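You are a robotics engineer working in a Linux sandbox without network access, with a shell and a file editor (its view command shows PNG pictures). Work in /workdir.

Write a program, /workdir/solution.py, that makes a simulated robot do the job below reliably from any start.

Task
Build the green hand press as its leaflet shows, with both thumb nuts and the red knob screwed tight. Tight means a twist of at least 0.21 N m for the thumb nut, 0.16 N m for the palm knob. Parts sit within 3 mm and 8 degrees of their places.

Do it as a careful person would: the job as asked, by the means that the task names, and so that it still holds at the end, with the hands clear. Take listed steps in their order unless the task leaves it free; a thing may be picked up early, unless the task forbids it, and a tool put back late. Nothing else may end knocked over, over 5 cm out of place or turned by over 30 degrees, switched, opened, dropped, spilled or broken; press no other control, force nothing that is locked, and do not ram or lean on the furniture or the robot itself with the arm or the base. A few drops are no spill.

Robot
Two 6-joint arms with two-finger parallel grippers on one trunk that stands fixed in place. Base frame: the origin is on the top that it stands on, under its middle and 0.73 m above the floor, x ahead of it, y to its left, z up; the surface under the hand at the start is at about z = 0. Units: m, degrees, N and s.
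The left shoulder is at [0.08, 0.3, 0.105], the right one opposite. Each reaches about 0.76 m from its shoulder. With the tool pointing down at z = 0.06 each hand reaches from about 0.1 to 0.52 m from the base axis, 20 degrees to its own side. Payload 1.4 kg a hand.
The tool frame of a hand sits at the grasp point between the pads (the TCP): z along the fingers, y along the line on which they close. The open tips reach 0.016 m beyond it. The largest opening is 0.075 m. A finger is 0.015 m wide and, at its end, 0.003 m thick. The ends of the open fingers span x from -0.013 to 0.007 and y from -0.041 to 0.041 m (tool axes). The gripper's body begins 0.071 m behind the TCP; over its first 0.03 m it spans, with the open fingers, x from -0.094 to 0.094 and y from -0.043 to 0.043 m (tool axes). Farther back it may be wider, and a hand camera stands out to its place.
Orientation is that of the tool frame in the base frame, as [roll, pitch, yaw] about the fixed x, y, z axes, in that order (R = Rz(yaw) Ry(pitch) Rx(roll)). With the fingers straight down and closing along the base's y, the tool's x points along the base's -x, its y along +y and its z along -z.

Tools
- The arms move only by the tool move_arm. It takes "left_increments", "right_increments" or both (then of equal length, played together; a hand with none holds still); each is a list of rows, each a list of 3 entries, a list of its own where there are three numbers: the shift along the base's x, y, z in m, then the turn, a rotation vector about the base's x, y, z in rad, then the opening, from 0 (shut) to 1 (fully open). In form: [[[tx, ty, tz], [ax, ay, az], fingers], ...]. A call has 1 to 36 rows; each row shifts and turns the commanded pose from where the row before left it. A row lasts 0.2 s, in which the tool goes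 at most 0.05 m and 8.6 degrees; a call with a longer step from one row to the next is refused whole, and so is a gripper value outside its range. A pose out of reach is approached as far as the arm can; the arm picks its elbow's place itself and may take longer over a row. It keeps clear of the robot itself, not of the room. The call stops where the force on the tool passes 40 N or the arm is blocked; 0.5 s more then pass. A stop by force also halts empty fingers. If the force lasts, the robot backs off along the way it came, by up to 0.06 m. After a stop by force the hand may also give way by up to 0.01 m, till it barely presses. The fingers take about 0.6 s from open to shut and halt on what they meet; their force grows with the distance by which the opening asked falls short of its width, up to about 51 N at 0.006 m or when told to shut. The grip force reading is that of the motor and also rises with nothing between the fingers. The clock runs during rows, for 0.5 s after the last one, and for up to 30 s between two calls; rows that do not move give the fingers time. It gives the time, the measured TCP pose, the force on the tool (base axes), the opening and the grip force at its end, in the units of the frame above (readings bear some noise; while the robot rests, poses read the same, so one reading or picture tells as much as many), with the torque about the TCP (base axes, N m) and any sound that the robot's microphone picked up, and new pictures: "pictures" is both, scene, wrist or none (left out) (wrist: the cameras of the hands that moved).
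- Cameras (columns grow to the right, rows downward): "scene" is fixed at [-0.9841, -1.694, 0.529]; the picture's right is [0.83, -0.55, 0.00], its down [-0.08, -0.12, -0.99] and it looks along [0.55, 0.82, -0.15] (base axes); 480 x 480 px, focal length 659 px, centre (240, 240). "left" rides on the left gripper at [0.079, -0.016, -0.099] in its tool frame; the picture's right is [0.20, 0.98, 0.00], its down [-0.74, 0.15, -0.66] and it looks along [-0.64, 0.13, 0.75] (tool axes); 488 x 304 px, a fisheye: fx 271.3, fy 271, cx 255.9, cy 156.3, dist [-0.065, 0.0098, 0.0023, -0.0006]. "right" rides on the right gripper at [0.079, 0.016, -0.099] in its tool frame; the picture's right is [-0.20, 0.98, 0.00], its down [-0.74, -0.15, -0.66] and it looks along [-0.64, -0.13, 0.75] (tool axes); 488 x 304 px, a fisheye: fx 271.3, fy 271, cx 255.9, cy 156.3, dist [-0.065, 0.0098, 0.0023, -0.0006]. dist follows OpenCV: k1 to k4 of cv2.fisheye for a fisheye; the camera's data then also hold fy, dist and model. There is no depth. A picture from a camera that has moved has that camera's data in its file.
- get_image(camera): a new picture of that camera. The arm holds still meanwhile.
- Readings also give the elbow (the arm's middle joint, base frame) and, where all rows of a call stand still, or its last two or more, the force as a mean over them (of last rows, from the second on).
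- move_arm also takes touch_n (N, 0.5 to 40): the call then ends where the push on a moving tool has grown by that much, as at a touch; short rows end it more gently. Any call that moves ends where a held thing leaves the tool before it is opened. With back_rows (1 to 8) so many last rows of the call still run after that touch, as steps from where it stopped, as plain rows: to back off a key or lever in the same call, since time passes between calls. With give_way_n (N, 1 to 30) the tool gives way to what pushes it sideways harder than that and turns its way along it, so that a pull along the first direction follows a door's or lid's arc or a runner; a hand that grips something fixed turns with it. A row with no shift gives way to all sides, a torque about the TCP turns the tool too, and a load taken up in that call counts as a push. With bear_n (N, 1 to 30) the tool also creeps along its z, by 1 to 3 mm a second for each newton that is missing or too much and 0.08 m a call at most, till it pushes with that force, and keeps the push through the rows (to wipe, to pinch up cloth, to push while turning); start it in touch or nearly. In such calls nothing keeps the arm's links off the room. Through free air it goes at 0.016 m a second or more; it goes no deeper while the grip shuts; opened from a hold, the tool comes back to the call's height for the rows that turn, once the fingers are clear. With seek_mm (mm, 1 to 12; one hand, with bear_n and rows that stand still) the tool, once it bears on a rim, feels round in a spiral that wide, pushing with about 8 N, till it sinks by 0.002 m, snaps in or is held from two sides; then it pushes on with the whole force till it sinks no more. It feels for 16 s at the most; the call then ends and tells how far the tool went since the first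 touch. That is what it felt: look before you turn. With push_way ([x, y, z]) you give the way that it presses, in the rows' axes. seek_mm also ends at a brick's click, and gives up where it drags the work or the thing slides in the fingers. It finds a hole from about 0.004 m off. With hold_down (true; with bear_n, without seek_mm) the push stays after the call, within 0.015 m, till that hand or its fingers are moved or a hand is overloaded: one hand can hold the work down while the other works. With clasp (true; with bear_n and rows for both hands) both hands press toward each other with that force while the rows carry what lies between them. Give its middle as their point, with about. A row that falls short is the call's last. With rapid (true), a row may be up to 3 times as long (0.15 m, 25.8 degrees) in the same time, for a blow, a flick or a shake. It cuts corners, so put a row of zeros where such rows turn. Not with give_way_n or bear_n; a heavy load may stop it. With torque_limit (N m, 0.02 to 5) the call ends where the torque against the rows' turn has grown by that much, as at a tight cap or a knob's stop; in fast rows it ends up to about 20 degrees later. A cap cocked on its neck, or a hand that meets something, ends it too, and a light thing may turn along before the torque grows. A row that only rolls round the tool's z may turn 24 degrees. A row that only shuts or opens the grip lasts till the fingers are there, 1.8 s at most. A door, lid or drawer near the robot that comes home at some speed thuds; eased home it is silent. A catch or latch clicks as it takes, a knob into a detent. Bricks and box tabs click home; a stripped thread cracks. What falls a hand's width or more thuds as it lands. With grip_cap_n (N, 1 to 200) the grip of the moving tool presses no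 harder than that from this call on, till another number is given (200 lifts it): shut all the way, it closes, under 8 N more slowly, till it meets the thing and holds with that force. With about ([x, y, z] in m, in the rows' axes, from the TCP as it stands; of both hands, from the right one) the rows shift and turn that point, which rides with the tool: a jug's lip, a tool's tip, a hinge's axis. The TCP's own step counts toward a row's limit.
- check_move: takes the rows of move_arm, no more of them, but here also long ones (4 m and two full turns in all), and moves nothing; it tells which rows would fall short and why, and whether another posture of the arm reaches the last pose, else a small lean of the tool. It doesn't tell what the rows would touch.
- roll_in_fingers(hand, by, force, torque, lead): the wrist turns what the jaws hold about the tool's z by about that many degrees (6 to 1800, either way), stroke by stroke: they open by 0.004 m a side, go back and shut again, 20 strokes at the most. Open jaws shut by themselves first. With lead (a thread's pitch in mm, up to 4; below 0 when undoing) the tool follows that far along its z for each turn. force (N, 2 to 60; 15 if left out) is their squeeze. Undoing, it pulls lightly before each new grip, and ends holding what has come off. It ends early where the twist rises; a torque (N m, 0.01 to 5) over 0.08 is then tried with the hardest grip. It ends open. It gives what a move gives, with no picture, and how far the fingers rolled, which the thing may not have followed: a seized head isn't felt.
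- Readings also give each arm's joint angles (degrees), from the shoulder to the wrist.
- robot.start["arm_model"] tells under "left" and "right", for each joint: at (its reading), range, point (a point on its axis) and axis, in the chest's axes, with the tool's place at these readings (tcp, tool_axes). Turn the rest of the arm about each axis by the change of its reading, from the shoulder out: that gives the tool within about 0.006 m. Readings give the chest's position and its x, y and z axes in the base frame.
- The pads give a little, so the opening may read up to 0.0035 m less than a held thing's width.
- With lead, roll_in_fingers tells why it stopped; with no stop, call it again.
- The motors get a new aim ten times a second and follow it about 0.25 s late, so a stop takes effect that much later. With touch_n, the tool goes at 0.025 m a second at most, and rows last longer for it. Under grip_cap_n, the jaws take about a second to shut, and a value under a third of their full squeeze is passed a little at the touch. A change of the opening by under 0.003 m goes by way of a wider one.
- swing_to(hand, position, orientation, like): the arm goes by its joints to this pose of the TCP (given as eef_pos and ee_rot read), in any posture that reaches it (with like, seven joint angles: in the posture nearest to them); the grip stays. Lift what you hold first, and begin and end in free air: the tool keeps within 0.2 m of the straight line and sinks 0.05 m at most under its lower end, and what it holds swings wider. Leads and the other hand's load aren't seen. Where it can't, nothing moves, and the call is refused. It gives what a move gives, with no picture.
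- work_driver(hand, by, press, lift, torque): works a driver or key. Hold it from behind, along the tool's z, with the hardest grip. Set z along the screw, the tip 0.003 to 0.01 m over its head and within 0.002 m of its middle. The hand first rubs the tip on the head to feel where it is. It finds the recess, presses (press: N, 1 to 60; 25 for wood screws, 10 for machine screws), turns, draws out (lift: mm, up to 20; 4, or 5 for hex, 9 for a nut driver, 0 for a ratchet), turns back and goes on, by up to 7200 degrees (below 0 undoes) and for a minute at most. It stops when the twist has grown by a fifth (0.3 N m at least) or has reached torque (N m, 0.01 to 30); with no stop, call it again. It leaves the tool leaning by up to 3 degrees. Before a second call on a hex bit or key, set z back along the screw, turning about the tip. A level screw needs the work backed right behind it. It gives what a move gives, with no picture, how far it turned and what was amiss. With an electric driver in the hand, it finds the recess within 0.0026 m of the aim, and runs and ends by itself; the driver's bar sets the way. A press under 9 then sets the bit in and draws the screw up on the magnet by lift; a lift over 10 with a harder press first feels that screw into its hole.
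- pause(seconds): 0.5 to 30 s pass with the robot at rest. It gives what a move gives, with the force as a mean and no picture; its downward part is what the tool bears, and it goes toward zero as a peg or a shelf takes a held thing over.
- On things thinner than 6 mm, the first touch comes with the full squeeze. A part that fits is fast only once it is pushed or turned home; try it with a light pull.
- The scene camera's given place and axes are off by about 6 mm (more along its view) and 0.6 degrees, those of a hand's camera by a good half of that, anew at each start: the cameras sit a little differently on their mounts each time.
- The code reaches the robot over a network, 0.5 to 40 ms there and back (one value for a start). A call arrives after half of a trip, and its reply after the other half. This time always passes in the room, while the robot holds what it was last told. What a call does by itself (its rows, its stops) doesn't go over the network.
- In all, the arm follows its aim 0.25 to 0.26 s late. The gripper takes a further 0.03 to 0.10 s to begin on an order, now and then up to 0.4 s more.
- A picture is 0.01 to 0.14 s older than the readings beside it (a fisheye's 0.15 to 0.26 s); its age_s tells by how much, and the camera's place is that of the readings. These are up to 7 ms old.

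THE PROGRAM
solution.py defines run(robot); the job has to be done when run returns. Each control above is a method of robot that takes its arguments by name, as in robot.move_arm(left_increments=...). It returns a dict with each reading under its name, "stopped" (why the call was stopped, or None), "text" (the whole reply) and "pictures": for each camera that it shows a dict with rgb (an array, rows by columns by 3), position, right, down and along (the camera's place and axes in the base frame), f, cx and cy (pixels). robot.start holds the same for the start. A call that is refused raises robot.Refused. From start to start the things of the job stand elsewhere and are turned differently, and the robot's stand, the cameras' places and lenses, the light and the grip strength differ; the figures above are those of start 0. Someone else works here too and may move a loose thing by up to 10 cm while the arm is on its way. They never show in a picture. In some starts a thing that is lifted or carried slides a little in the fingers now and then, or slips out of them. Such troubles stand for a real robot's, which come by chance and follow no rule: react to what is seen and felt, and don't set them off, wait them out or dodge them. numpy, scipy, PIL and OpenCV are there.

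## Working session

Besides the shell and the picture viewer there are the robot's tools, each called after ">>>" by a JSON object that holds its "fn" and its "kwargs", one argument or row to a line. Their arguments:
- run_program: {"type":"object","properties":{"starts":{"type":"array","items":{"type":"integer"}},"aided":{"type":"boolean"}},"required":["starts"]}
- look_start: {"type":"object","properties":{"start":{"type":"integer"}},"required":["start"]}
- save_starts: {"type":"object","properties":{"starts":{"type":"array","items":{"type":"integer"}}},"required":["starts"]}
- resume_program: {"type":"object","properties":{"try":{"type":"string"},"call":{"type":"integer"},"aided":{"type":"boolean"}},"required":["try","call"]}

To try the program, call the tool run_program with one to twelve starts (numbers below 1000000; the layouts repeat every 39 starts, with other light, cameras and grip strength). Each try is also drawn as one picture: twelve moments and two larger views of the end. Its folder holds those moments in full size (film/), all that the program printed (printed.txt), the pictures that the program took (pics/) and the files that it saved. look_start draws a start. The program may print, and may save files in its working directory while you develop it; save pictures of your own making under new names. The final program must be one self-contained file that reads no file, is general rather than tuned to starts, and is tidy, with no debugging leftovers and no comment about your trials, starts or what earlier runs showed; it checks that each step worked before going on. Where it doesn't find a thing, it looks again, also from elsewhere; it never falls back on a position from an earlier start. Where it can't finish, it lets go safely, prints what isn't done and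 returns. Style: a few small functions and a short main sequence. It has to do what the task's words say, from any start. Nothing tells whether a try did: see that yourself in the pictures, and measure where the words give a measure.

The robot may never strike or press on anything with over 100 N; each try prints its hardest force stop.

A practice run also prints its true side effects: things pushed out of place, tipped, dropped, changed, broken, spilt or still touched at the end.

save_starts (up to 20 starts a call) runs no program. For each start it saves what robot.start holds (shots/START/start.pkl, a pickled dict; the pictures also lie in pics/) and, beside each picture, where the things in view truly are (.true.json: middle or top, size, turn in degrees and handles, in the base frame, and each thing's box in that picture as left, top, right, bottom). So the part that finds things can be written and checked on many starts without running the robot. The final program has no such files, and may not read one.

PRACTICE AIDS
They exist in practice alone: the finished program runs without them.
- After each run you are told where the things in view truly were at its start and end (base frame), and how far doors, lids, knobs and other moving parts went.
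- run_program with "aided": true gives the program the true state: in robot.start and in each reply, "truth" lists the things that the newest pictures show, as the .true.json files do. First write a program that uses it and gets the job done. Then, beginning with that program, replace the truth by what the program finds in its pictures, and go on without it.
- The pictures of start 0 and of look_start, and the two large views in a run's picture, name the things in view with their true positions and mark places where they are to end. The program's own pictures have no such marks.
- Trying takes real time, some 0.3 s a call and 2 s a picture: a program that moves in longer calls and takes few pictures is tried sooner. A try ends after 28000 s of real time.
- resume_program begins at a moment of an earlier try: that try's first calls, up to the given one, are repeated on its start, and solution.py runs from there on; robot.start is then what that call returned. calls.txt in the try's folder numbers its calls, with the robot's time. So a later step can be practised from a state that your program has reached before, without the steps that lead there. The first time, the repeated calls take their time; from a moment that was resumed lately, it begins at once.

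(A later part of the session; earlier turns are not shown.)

>>> {"fn": "run_program", "kwargs": {
  "starts": [267,235,239,242,245,248,251,254,257,260]
}}

```text
start 267: the program ran to its end; ended at 1280 s after 753 calls; force stops 0; side effects: none; picture: runs/044_start267/film.png
truly, at the start (base frame, m): brass die middle [0.268, 0.296, 0.008], turned 179.0 degrees; press ram middle [0.385, 0.282, 0.045], turned -93.0 degrees; press bridge middle [0.413, -0.078, 0.006], turned -116.0 degrees; return spring middle [0.197, 0.128, 0.025], turned 67.0 degrees; stop collar middle [0.223, 0.003, 0.006], turned 62.0 degrees; return spring middle [0.345, 0.433, 0.025], turned 50.0 degrees; stop collar middle [0.436, 0.221, 0.006], turned -60.0 degrees; thumb nut middle [0.267, -0.055, 0.007], turned 170.0 degrees; thumb nut middle [0.375, 0.159, 0.007], turned 155.0 degrees; palm knob middle [0.135, 0.026, 0.015], turned 4.0 degrees; separator drum middle [0.405, -0.304, 0.031], turned -86.0 degrees; orange rotor middle [0.223, -0.312, 0.013], turned -70.0 degrees; hand press leaflet middle [0.582, 0.138, 0.133], turned -90.0 degrees; spring separator leaflet middle [0.582, -0.472, 0.133], turned -90.0 degrees; catch cup middle [0.418, -0.532, 0.028], turned 90.0 degrees; rotor nut middle [0.193, -0.407, 0.007], turned 90.0 degrees
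truly, at the end (base frame, m): brass die middle [0.298, 0.138, 0.026], turned 90.0 degrees; press ram middle [0.298, 0.138, 0.103], turned -90.0 degrees; press bridge middle [0.297, 0.137, 0.102], turned -90.0 degrees; return spring middle [0.297, 0.083, 0.043], turned 170.0 degrees; thumb nut middle [0.298, 0.083, 0.114], turned 96.0 degrees; thumb nut middle [0.298, 0.193, 0.114], turned 176.0 degrees; palm knob middle [0.298, 0.138, 0.15], turned 48.0 degrees; orange rotor middle [0.223, -0.312, 0.013], turned -70.0 degrees; separator drum middle [0.405, -0.304, 0.031], turned -86.0 degrees; rotor nut middle [0.193, -0.407, 0.007], turned 90.0 degrees; gate rest middle [0.188, -0.502, 0.007], turned 0.0 degrees; catch cup middle [0.418, -0.532, 0.028], turned 90.0 degrees; hand press leaflet middle [0.582, 0.138, 0.133], turned -90.0 degrees; spring separator leaflet middle [0.582, -0.472, 0.133], turned -90.0 degrees; feed hopper middle [0.348, -0.637, 0.023], turned 90.0 degrees

start 235: the program ran to its end; ended at 1354 s after 803 calls; force stops 0; side effects: none; picture: runs/044_start235/film.png
truly, at the start (base frame, m): brass die middle [0.282, -0.11, 0.008], turned 164.0 degrees; press ram middle [0.397, 0.368, 0.045], turned -30.0 degrees; press bridge middle [0.244, 0.074, 0.006], turned 84.0 degrees; return spring middle [0.236, 0.387, 0.025], turned 97.0 degrees; stop collar middle [0.393, 0.283, 0.006], turned -3.0 degrees; return spring middle [0.317, 0.482, 0.025], turned -133.0 degrees; thumb nut middle [0.371, -0.005, 0.007], turned -53.0 degrees; thumb nut middle [0.334, 0.049, 0.007], turned -21.0 degrees; palm knob middle [0.222, 0.237, 0.015], turned 70.0 degrees; separator drum middle [0.455, -0.254, 0.031], turned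 -86.0 degrees; orange rotor middle [0.273, -0.262, 0.013], turned -70.0 degrees; rotor nut middle [0.243, -0.357, 0.007], turned 90.0 degrees; catch cup middle [0.468, -0.482, 0.028], turned 90.0 degrees; hand press leaflet middle [0.622, 0.213, 0.133], turned -87.0 degrees; gate rest middle [0.238, -0.452, 0.007], turned 0.0 degrees; spring separator leaflet middle [0.632, -0.422, 0.133], turned -90.0 degrees
truly, at the end (base frame, m): brass die middle [0.348, 0.188, 0.026], turned 90.0 degrees; press ram middle [0.348, 0.188, 0.103], turned -90.0 degrees; press bridge middle [0.348, 0.188, 0.102], turned 90.0 degrees; return spring middle [0.347, 0.133, 0.043], turned 116.0 degrees; stop collar middle [0.348, 0.133, 0.088], turned -111.0 degrees; thumb nut middle [0.348, 0.133, 0.114], turned -67.0 degrees; thumb nut middle [0.348, 0.243, 0.114], turned -16.0 degrees; palm knob middle [0.348, 0.188, 0.15], turned 40.0 degrees; orange rotor middle [0.273, -0.262, 0.013], turned -70.0 degrees; rotor nut middle [0.243, -0.357, 0.007], turned 90.0 degrees; gate rest middle [0.238, -0.452, 0.007], turned 0.0 degrees; separator drum middle [0.455, -0.254, 0.031], turned -86.0 degrees; catch cup middle [0.468, -0.482, 0.028], turned 90.0 degrees; feed hopper middle [0.398, -0.587, 0.023], turned 90.0 degrees; hand press leaflet middle [0.622, 0.213, 0.133], turned -87.0 degrees; spring separator leaflet middle [0.632, -0.422, 0.133], turned -90.0 degrees

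start 239: the program ran to its end; ended at 1512 s after 831 calls; force stops 1, the hardest at 44 N; side effects: none; picture: runs/044_start239/film.png
truly, at the start (base frame, m): brass die middle [0.267, -0.069, 0.008], turned -153.0 degrees; press ram middle [0.531, 0.391, 0.045], turned -180.0 degrees; press bridge middle [0.185, 0.184, 0.006], turned -173.0 degrees; return spring middle [0.36, 0.413, 0.025], turned 36.0 degrees; stop collar middle [0.436, 0.017, 0.006], turned -60.0 degrees; return spring middle [0.3, 0.355, 0.025], turned -60.0 degrees; stop collar middle [0.375, 0.233, 0.006], turned -48.0 degrees; thumb nut middle [0.37, -0.206, 0.007], turned 92.0 degrees; thumb nut middle [0.414, 0.081, 0.007], turned 23.0 degrees; palm knob middle [0.276, 0.296, 0.015], turned 47.0 degrees; separator drum middle [0.455, -0.304, 0.031], turned -86.0 degrees; orange rotor middle [0.273, -0.312, 0.013], turned -70.0 degrees; rotor nut middle [0.243, -0.407, 0.007], turned 90.0 degrees; catch cup middle [0.468, -0.532, 0.028], turned 90.0 degrees; hand press leaflet middle [0.608, 0.112, 0.133], turned -85.0 degrees; spring separator leaflet middle [0.632, -0.472, 0.133], turned -90.0 degrees
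truly, at the end (base frame, m): brass die middle [0.348, 0.138, 0.026], turned 90.0 degrees; press ram middle [0.348, 0.138, 0.103], turned 90.0 degrees; press bridge middle [0.347, 0.139, 0.102], turned 90.0 degrees; return spring middle [0.347, 0.083, 0.043], turned -29.0 degrees; stop collar middle [0.348, 0.083, 0.088], turned -168.0 degrees; thumb nut middle [0.348, 0.193, 0.114], turned 118.0 degrees; thumb nut middle [0.348, 0.083, 0.114], turned -118.0 degrees; palm knob middle [0.348, 0.138, 0.15], turned 20.0 degrees; orange rotor middle [0.273, -0.312, 0.013], turned -70.0 degrees; rotor nut middle [0.243, -0.407, 0.007], turned 90.0 degrees; separator drum middle [0.455, -0.304, 0.031], turned -86.0 degrees; gate rest middle [0.238, -0.502, 0.007], turned 0.0 degrees; catch cup middle [0.468, -0.532, 0.028], turned 90.0 degrees; feed hopper middle [0.398, -0.637, 0.023], turned 90.0 degrees; hand press leaflet middle [0.608, 0.112, 0.133], turned -85.0 degrees; spring separator leaflet middle [0.632, -0.472, 0.133], turned -90.0 degrees

start 242: the program ran to its end; ended at 1303 s after 753 calls; force stops 0; side effects: none; picture: runs/044_start242/film.png
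truly, at the start (base frame, m): brass die middle [0.249, 0.181, 0.008], turned 95.0 degrees; press ram middle [0.427, 0.303, 0.045], turned 89.0 degrees; press bridge middle [0.411, 0.011, 0.006], turned -160.0 degrees; return spring middle [0.371, 0.357, 0.025], turned 140.0 degrees; stop collar middle [0.14, 0.244, 0.006], turned 26.0 degrees; return spring middle [0.271, 0.367, 0.025], turned 153.0 degrees; stop collar middle [0.296, 0.431, 0.006], turned -22.0 degrees; thumb nut middle [0.249, 0.084, 0.007], turned 62.0 degrees; thumb nut middle [0.434, 0.11, 0.007], turned 173.0 degrees; palm knob middle [0.293, -0.127, 0.015], turned 126.0 degrees; separator drum middle [0.455, -0.254, 0.031], turned -86.0 degrees; orange rotor middle [0.273, -0.262, 0.013], turned -70.0 degrees; rotor nut middle [0.243, -0.357, 0.007], turned 90.0 degrees; hand press leaflet middle [0.616, 0.254, 0.133], turned -93.0 degrees; catch cup middle [0.468, -0.482, 0.028], turned 90.0 degrees; gate rest middle [0.238, -0.452, 0.007], turned 0.0 degrees
truly, at the end (base frame, m): brass die middle [0.348, 0.188, 0.026], turned 90.0 degrees; press ram middle [0.348, 0.188, 0.103], turned 90.0 degrees; press bridge middle [0.348, 0.189, 0.102], turned 90.0 degrees; return spring middle [0.348, 0.133, 0.043], turned 172.0 degrees; thumb nut middle [0.348, 0.243, 0.114], turned 78.0 degrees; thumb nut middle [0.348, 0.133, 0.114], turned -161.0 degrees; palm knob middle [0.348, 0.188, 0.15], turned 170.0 degrees; orange rotor middle [0.273, -0.262, 0.013], turned -70.0 degrees; rotor nut middle [0.243, -0.357, 0.007], turned 90.0 degrees; gate rest middle [0.238, -0.452, 0.007], turned 0.0 degrees; separator drum middle [0.455, -0.254, 0.031], turned -86.0 degrees; catch cup middle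 [0.468, -0.482, 0.028], turned 90.0 degrees; feed hopper middle [0.398, -0.587, 0.023], turned 90.0 degrees; hand press leaflet middle [0.616, 0.254, 0.133], turned -93.0 degrees; spring separator leaflet middle [0.632, -0.422, 0.133], turned -90.0 degrees

start 245: the program ran to its end; ended at 1434 s after 808 calls; force stops 0; side effects: none; picture: runs/044_start245/film.png
truly, at the start (base frame, m): brass die middle [0.265, 0.396, 0.008], turned 40.0 degrees; press ram middle [0.191, 0.234, 0.045], turned 78.0 degrees; press bridge middle [0.399, 0.064, 0.006], turned 174.0 degrees; return spring middle [0.349, 0.348, 0.025], turned 132.0 degrees; stop collar middle [0.207, 0.112, 0.006], turned -135.0 degrees; return spring middle [0.295, 0.163, 0.025], turned -164.0 degrees; stop collar middle [0.404, 0.239, 0.006], turned -76.0 degrees; thumb nut middle [0.452, -0.025, 0.007], turned -77.0 degrees; thumb nut middle [0.155, 0.107, 0.007], turned 55.0 degrees; palm knob middle [0.15, 0.014, 0.015], turned -131.0 degrees; separator drum middle [0.455, -0.254, 0.031], turned -86.0 degrees; orange rotor middle [0.273, -0.262, 0.013], turned -70.0 degrees; rotor nut middle [0.243, -0.357, 0.007], turned 90.0 degrees; catch cup middle [0.468, -0.482, 0.028], turned 90.0 degrees; hand press leaflet middle [0.601, 0.163, 0.133], turned -89.0 degrees; gate rest middle [0.238, -0.452, 0.007], turned 0.0 degrees
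truly, at the end (base frame, m): brass die middle [0.348, 0.188, 0.026], turned -90.0 degrees; press ram middle [0.348, 0.188, 0.103], turned 90.0 degrees; press bridge middle [0.349, 0.188, 0.102], turned 90.0 degrees; return spring middle [0.348, 0.133, 0.043], turned 21.0 degrees; thumb nut middle [0.348, 0.133, 0.114], turned 11.0 degrees; thumb nut middle [0.348, 0.243, 0.114], turned 90.0 degrees; palm knob middle [0.348, 0.188, 0.15], turned -81.0 degrees; orange rotor middle [0.273, -0.262, 0.013], turned -70.0 degrees; rotor nut middle [0.243, -0.357, 0.007], turned 90.0 degrees; gate rest middle [0.238, -0.452, 0.007], turned 0.0 degrees; separator drum middle [0.455, -0.254, 0.031], turned -86.0 degrees; catch cup middle [0.468, -0.482, 0.028], turned 90.0 degrees; feed hopper middle [0.398, -0.587, 0.023], turned 90.0 degrees; hand press leaflet middle [0.601, 0.163, 0.133], turned -89.0 degrees; spring separator leaflet middle [0.632, -0.422, 0.133], turned -90.0 degrees
the bridge is not where it was seen
the bridge slipped out of the fingers

start 248: the program ran to its end; ended at 5530 s after 3086 calls; force stops 1, the hardest at 42 N; side effects: none; picture: runs/044_start248/film.png
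truly, at the start (base frame, m): brass die middle [0.402, -0.096, 0.008], turned 79.0 degrees; press ram middle [0.471, 0.378, 0.045], turned -81.0 degrees; press bridge middle [0.415, 0.203, 0.006], turned -89.0 degrees; return spring middle [0.295, 0.254, 0.025], turned -4.0 degrees; stop collar middle [0.393, 0.368, 0.006], turned 143.0 degrees; return spring middle [0.393, 0.077, 0.025], turned -110.0 degrees; stop collar middle [0.159, 0.148, 0.006], turned 65.0 degrees; thumb nut middle [0.479, 0.03, 0.007], turned -154.0 degrees; thumb nut middle [0.335, -0.045, 0.007], turned -14.0 degrees; separator drum middle [0.455, -0.254, 0.031], turned -86.0 degrees; orange rotor middle [0.273, -0.262, 0.013], turned -70.0 degrees; rotor nut middle [0.243, -0.357, 0.007], turned 90.0 degrees; catch cup middle [0.468, -0.482, 0.028], turned 90.0 degrees; hand press leaflet middle [0.632, 0.188, 0.133], turned -90.0 degrees; gate rest middle [0.238, -0.452, 0.007], turned 0.0 degrees; spring separator leaflet middle [0.632, -0.422, 0.133], turned -90.0 degrees
truly, at the end (base frame, m): brass die middle [0.348, 0.188, 0.026], turned 90.0 degrees; press ram middle [0.348, 0.188, 0.103], turned -90.0 degrees; press bridge middle [0.36, 0.398, 0.006], turned 18.0 degrees; return spring middle [0.348, 0.243, 0.043], turned 21.0 degrees; stop collar middle [0.348, 0.133, 0.088], turned 99.0 degrees; return spring middle [0.348, 0.133, 0.043], turned 117.0 degrees; stop collar middle [0.348, 0.243, 0.088], turned 93.0 degrees; thumb nut middle [0.479, 0.03, 0.007], turned -154.0 degrees; thumb nut middle [0.335, -0.045, 0.007], turned -14.0 degrees; orange rotor middle [0.273, -0.262, 0.013], turned -70.0 degrees; rotor nut middle [0.243, -0.357, 0.007], turned 90.0 degrees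; gate rest middle [0.238, -0.452, 0.007], turned 0.0 degrees; separator drum middle [0.455, -0.254, 0.031], turned -86.0 degrees; catch cup middle [0.468, -0.482, 0.028], turned 90.0 degrees; feed hopper middle [0.398, -0.587, 0.023], turned 90.0 degrees; hand press leaflet middle [0.632, 0.188, 0.133], turned -90.0 degrees
the spring did not go on
the bridge did not go on
the bridge did not go on
the bridge slipped out of the fingers
the fingers did not close on the bridge
the bridge did not go on
the bridge did not go on
the fingers did not close on the bridge
the bridge did not go on
the bridge did not go on
the bridge did not go on
the bridge could not be fitted; not done: bridge, thumb nut, thumb nut, knob

start 251: the program ran to its end; ended at 1649 s after 972 calls; force stops 0; side effects: none; picture: runs/044_start251/film.png
truly, at the start (base frame, m): brass die middle [0.409, 0.077, 0.008], turned 118.0 degrees; press ram middle [0.411, 0.331, 0.045], turned 94.0 degrees; press bridge middle [0.236, -0.118, 0.006], turned 121.0 degrees; return spring middle [0.223, 0.267, 0.025], turned -158.0 degrees; stop collar middle [0.432, 0.214, 0.006], turned -90.0 degrees; return spring middle [0.298, 0.196, 0.025], turned 46.0 degrees; stop collar middle [0.181, 0.416, 0.006], turned 170.0 degrees; thumb nut middle [0.15, 0.158, 0.007], turned -134.0 degrees; thumb nut middle [0.168, 0.0, 0.007], turned -113.0 degrees; palm knob middle [0.281, 0.126, 0.015], turned 161.0 degrees; separator drum middle [0.455, -0.254, 0.031], turned -86.0 degrees; orange rotor middle [0.273, -0.262, 0.013], turned -70.0 degrees; rotor nut middle [0.243, -0.357, 0.007], turned 90.0 degrees; catch cup middle [0.468, -0.482, 0.028], turned 90.0 degrees; gate rest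 middle [0.238, -0.452, 0.007], turned 0.0 degrees; spring separator leaflet middle [0.632, -0.422, 0.133], turned -90.0 degrees
truly, at the end (base frame, m): brass die middle [0.348, 0.188, 0.026], turned 90.0 degrees; press ram middle [0.348, 0.188, 0.103], turned 90.0 degrees; press bridge middle [0.347, 0.189, 0.102], turned 90.0 degrees; return spring middle [0.348, 0.133, 0.043], turned -137.0 degrees; stop collar middle [0.348, 0.133, 0.088], turned -61.0 degrees; return spring middle [0.347, 0.244, 0.043], turned 45.0 degrees; thumb nut middle [0.348, 0.243, 0.114], turned -138.0 degrees; thumb nut middle [0.348, 0.133, 0.114], turned -115.0 degrees; palm knob middle [0.348, 0.188, 0.15], turned 133.0 degrees; orange rotor middle [0.273, -0.262, 0.013], turned -70.0 degrees; rotor nut middle [0.243, -0.357, 0.007], turned 90.0 degrees; gate rest middle [0.238, -0.452, 0.007], turned 0.0 degrees; separator drum middle [0.455, -0.254, 0.031], turned -86.0 degrees; catch cup middle [0.468, -0.482, 0.028], turned 90.0 degrees; feed hopper middle [0.398, -0.587, 0.023], turned 90.0 degrees; spring separator leaflet middle [0.632, -0.422, 0.133], turned -90.0 degrees
the ram slipped out of the fingers
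the collar slipped out of the fingers

start 254: the program ran to its end; ended at 1395 s after 785 calls; force stops 0; side effects: none; picture: runs/044_start254/film.png
truly, at the start (base frame, m): brass die middle [0.149, 0.213, 0.008], turned -91.0 degrees; press ram middle [0.238, 0.331, 0.045], turned 105.0 degrees; press bridge middle [0.431, -0.168, 0.006], turned 23.0 degrees; return spring middle [0.318, 0.008, 0.025], turned 15.0 degrees; stop collar middle [0.363, 0.149, 0.006], turned 37.0 degrees; return spring middle [0.23, 0.228, 0.025], turned -140.0 degrees; stop collar middle [0.211, 0.092, 0.006], turned 137.0 degrees; thumb nut middle [0.437, 0.195, 0.007], turned -93.0 degrees; thumb nut middle [0.327, 0.239, 0.007], turned 113.0 degrees; palm knob middle [0.219, 0.149, 0.015], turned 4.0 degrees; separator drum middle [0.405, -0.304, 0.031], turned -86.0 degrees; orange rotor middle [0.223, -0.312, 0.013], turned -70.0 degrees; hand press leaflet middle [0.582, 0.138, 0.133], turned -90.0 degrees; spring separator leaflet middle [0.582, -0.472, 0.133], turned -90.0 degrees; catch cup middle [0.418, -0.532, 0.028], turned 90.0 degrees; rotor nut middle [0.193, -0.407, 0.007], turned 90.0 degrees
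truly, at the end (base frame, m): brass die middle [0.298, 0.138, 0.026], turned -90.0 degrees; press ram middle [0.298, 0.138, 0.103], turned 90.0 degrees; press bridge middle [0.297, 0.138, 0.102], turned -90.0 degrees; return spring middle [0.298, 0.194, 0.043], turned -17.0 degrees; stop collar middle [0.299, 0.193, 0.088], turned 37.0 degrees; return spring middle [0.297, 0.083, 0.043], turned -138.0 degrees; stop collar middle [0.298, 0.084, 0.088], turned 175.0 degrees; thumb nut middle [0.298, 0.083, 0.114], turned -78.0 degrees; thumb nut middle [0.298, 0.193, 0.114], turned -27.0 degrees; palm knob middle [0.298, 0.138, 0.15], turned -164.0 degrees; orange rotor middle [0.223, -0.312, 0.013], turned -70.0 degrees; separator drum middle [0.405, -0.304, 0.031], turned -86.0 degrees; rotor nut middle [0.193, -0.407, 0.007], turned 90.0 degrees; gate rest middle [0.188, -0.502, 0.007], turned 0.0 degrees; catch cup middle [0.418, -0.532, 0.028], turned 90.0 degrees; spring separator leaflet middle [0.582, -0.472, 0.133], turned -90.0 degrees

start 257: the program ran to its end; ended at 3063 s after 1499 calls; force stops 0; side effects: cp knob on the floor; picture: runs/044_start257/film.png
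truly, at the start (base frame, m): brass die middle [0.342, -0.08, 0.008], turned -23.0 degrees; press ram middle [0.373, 0.367, 0.045], turned -52.0 degrees; press bridge middle [0.429, -0.087, 0.006], turned 102.0 degrees; return spring middle [0.357, 0.178, 0.025], turned 55.0 degrees; stop collar middle [0.386, 0.068, 0.006], turned 51.0 degrees; return spring middle [0.434, 0.192, 0.025], turned -15.0 degrees; stop collar middle [0.163, 0.059, 0.006], turned -28.0 degrees; thumb nut middle [0.156, 0.167, 0.007], turned -27.0 degrees; thumb nut middle [0.352, 0.017, 0.007], turned -88.0 degrees; palm knob middle [0.364, 0.239, 0.015], turned -116.0 degrees; separator drum middle [0.405, -0.304, 0.031], turned -86.0 degrees; orange rotor middle [0.223, -0.312, 0.013], turned -70.0 degrees; hand press leaflet middle [0.581, 0.144, 0.133], turned -89.0 degrees; spring separator leaflet middle [0.582, -0.472, 0.133], turned -90.0 degrees; catch cup middle [0.418, -0.532, 0.028], turned 90.0 degrees; rotor nut middle [0.193, -0.407, 0.007], turned 90.0 degrees
truly, at the end (base frame, m): brass die middle [0.298, 0.138, 0.026], turned -90.0 degrees; press ram middle [0.298, 0.138, 0.103], turned -90.0 degrees; press bridge middle [0.297, 0.139, 0.102], turned 90.0 degrees; return spring middle [0.298, 0.193, 0.043], turned 134.0 degrees; return spring middle [0.299, 0.083, 0.043], turned 102.0 degrees; stop collar middle [0.298, 0.193, 0.088], turned 13.0 degrees; thumb nut middle [0.298, 0.083, 0.114], turned -61.0 degrees; thumb nut middle [0.298, 0.193, 0.114], turned -119.0 degrees; orange rotor middle [0.223, -0.312, 0.013], turned -70.0 degrees; separator drum middle [0.405, -0.304, 0.031], turned -86.0 degrees; rotor nut middle [0.193, -0.407, 0.007], turned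 90.0 degrees; gate rest middle [0.188, -0.502, 0.007], turned 0.0 degrees; catch cup middle [0.418, -0.532, 0.028], turned 90.0 degrees; hand press leaflet middle [0.581, 0.144, 0.133], turned -89.0 degrees; spring separator leaflet middle [0.582, -0.472, 0.133], turned -90.0 degrees; feed hopper middle [0.348, -0.637, 0.023], turned 90.0 degrees
the knob is not on its thread
a knob is missing
a knob is missing
no knob was found
a knob is missing
a knob is missing
no knob was found
a knob is missing
a knob is missing
no knob was found
the knob could not be fitted; not done: knob

start 260: the program ran to its end; ended at 1330 s after 758 calls; force stops 0; side effects: none; picture: runs/044_start260/film.png
truly, at the start (base frame, m): brass die middle [0.189, 0.227, 0.008], turned 87.0 degrees; press ram middle [0.232, 0.479, 0.045], turned -11.0 degrees; press bridge middle [0.415, 0.316, 0.006], turned -101.0 degrees; return spring middle [0.373, 0.414, 0.025], turned -95.0 degrees; stop collar middle [0.466, 0.157, 0.006], turned 11.0 degrees; return spring middle [0.419, 0.45, 0.025], turned 21.0 degrees; stop collar middle [0.259, 0.203, 0.006], turned -82.0 degrees; thumb nut middle [0.337, 0.174, 0.007], turned -140.0 degrees; thumb nut middle [0.214, 0.385, 0.007], turned -134.0 degrees; palm knob middle [0.433, 0.089, 0.015], turned 119.0 degrees; catch cup middle [0.468, -0.382, 0.028], turned 90.0 degrees; separator drum middle [0.455, -0.154, 0.031], turned -86.0 degrees; rotor nut middle [0.243, -0.257, 0.007], turned 90.0 degrees; gate rest middle [0.238, -0.352, 0.007], turned 0.0 degrees; hand press leaflet middle [0.614, 0.33, 0.133], turned -87.0 degrees; feed hopper middle [0.398, -0.487, 0.023], turned 90.0 degrees
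truly, at the end (base frame, m): brass die middle [0.348, 0.288, 0.026], turned 90.0 degrees; press ram middle [0.348, 0.288, 0.103], turned -90.0 degrees; press bridge middle [0.347, 0.288, 0.102], turned 90.0 degrees; thumb nut middle [0.348, 0.343, 0.114], turned -105.0 degrees; thumb nut middle [0.348, 0.233, 0.114], turned 136.0 degrees; palm knob middle [0.348, 0.288, 0.15], turned 148.0 degrees; rotor nut middle [0.243, -0.257, 0.007], turned 90.0 degrees; gate rest middle [0.238, -0.352, 0.007], turned 0.0 degrees; orange rotor middle [0.273, -0.162, 0.013], turned -70.0 degrees; catch cup middle [0.468, -0.382, 0.028], turned 90.0 degrees; feed hopper middle [0.398, -0.487, 0.023], turned 90.0 degrees; separator drum middle [0.455, -0.154, 0.031], turned -86.0 degrees; hand press leaflet middle [0.614, 0.33, 0.133], turned -87.0 degrees; spring separator leaflet middle [0.632, -0.322, 0.133], turned -90.0 degrees
```

```bash
cd /workdir; ls runs/044_start248 runs/044_start257; grep -n -i "stop" runs/044_start239/calls.txt | head -5
```

```text
runs/044_start248:
calls.txt
film
film.png
pics
printed.txt
solution.py

runs/044_start257:
calls.txt
film
film.png
pics
printed.txt
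solution.py
```

View /workdir/runs/044_start248/film.png

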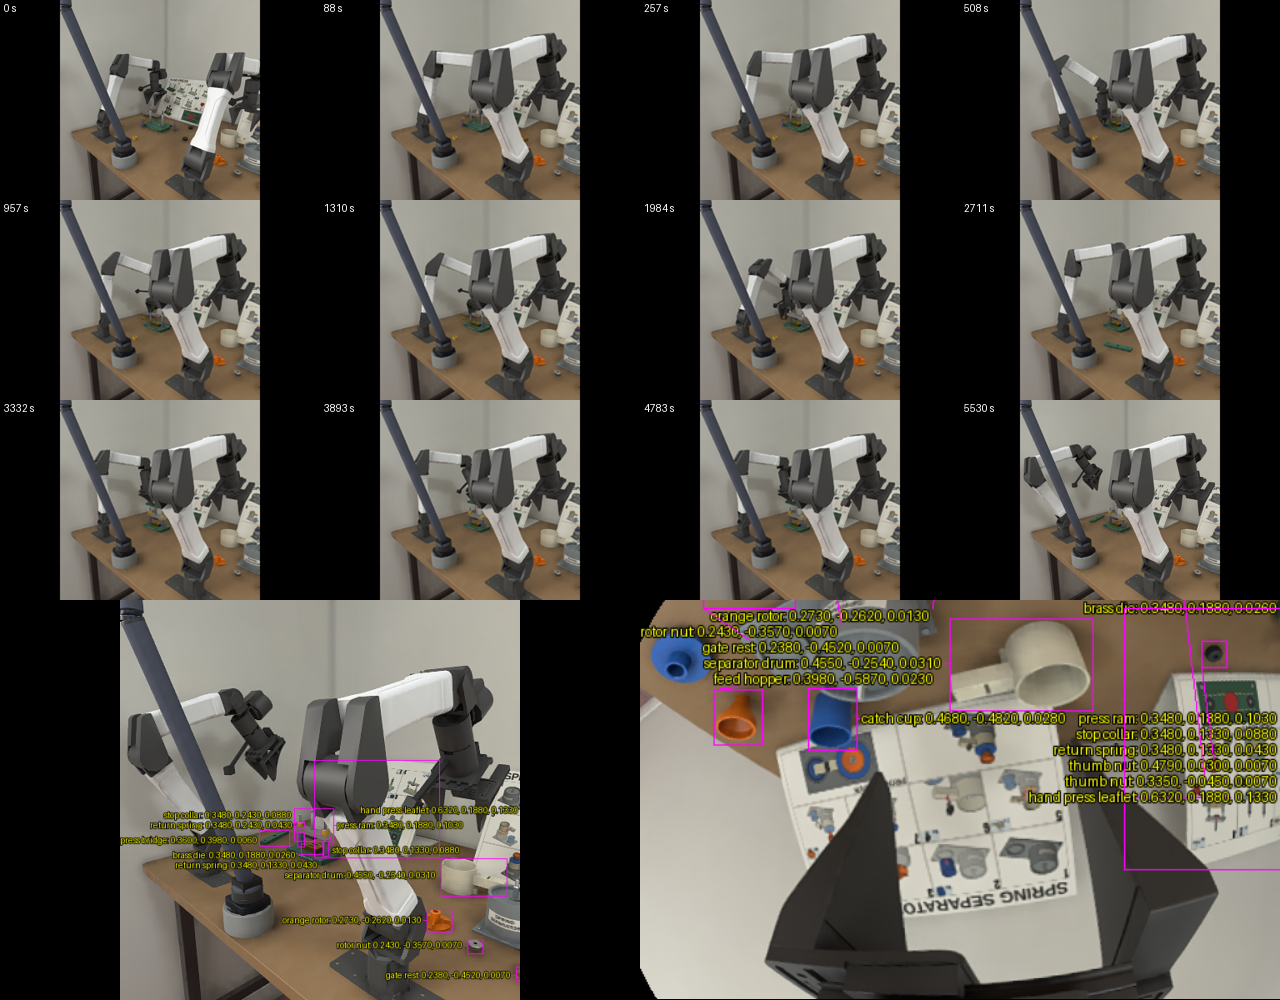

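View /workdir/runs/044_start257/film.png

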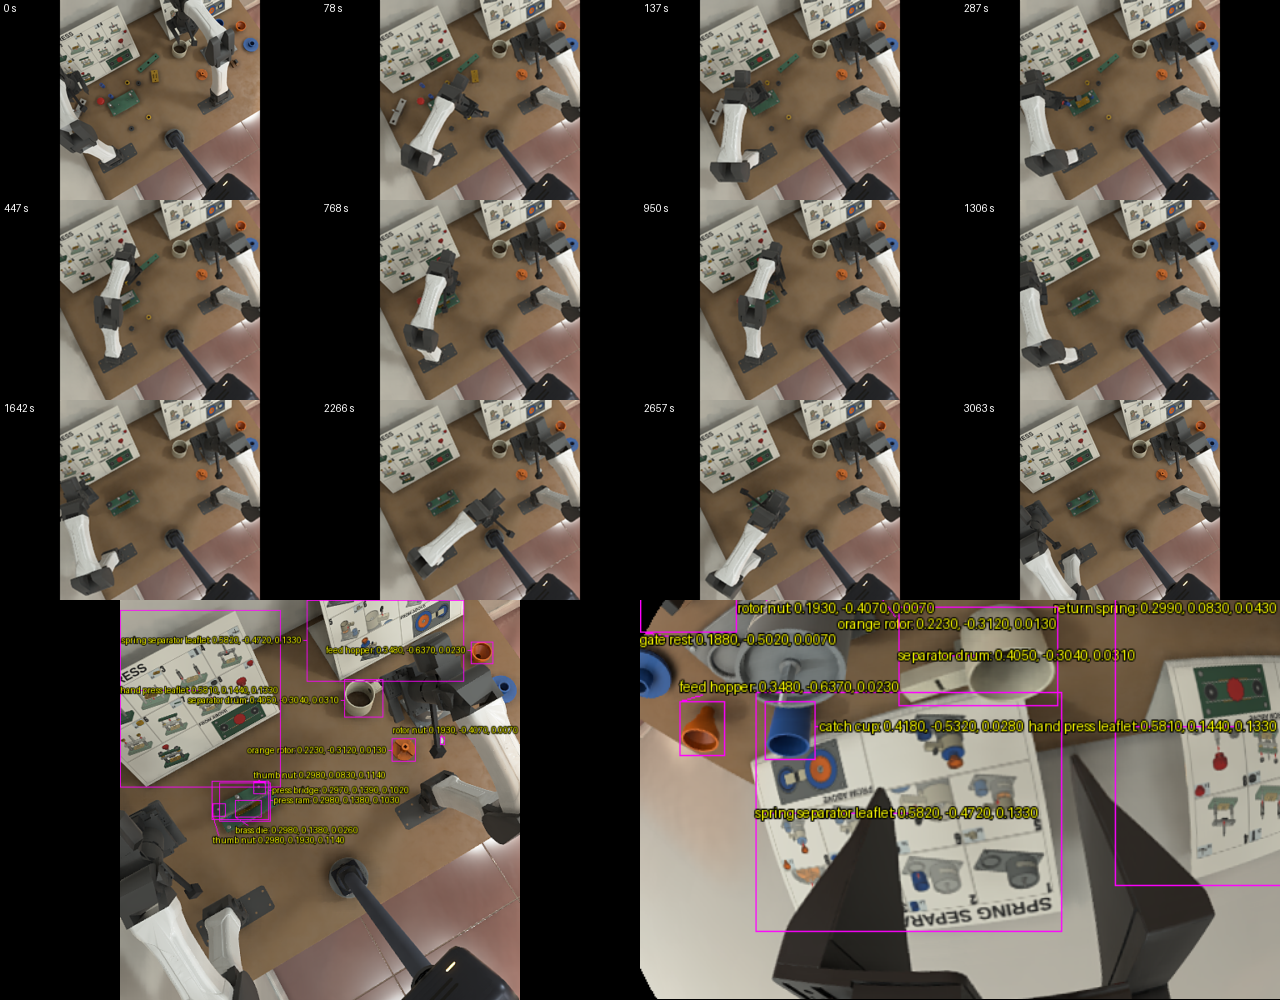

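```bash
cd /workdir; cmp solution.py runs/044_start260/solution.py && echo same
```

```text
same
```

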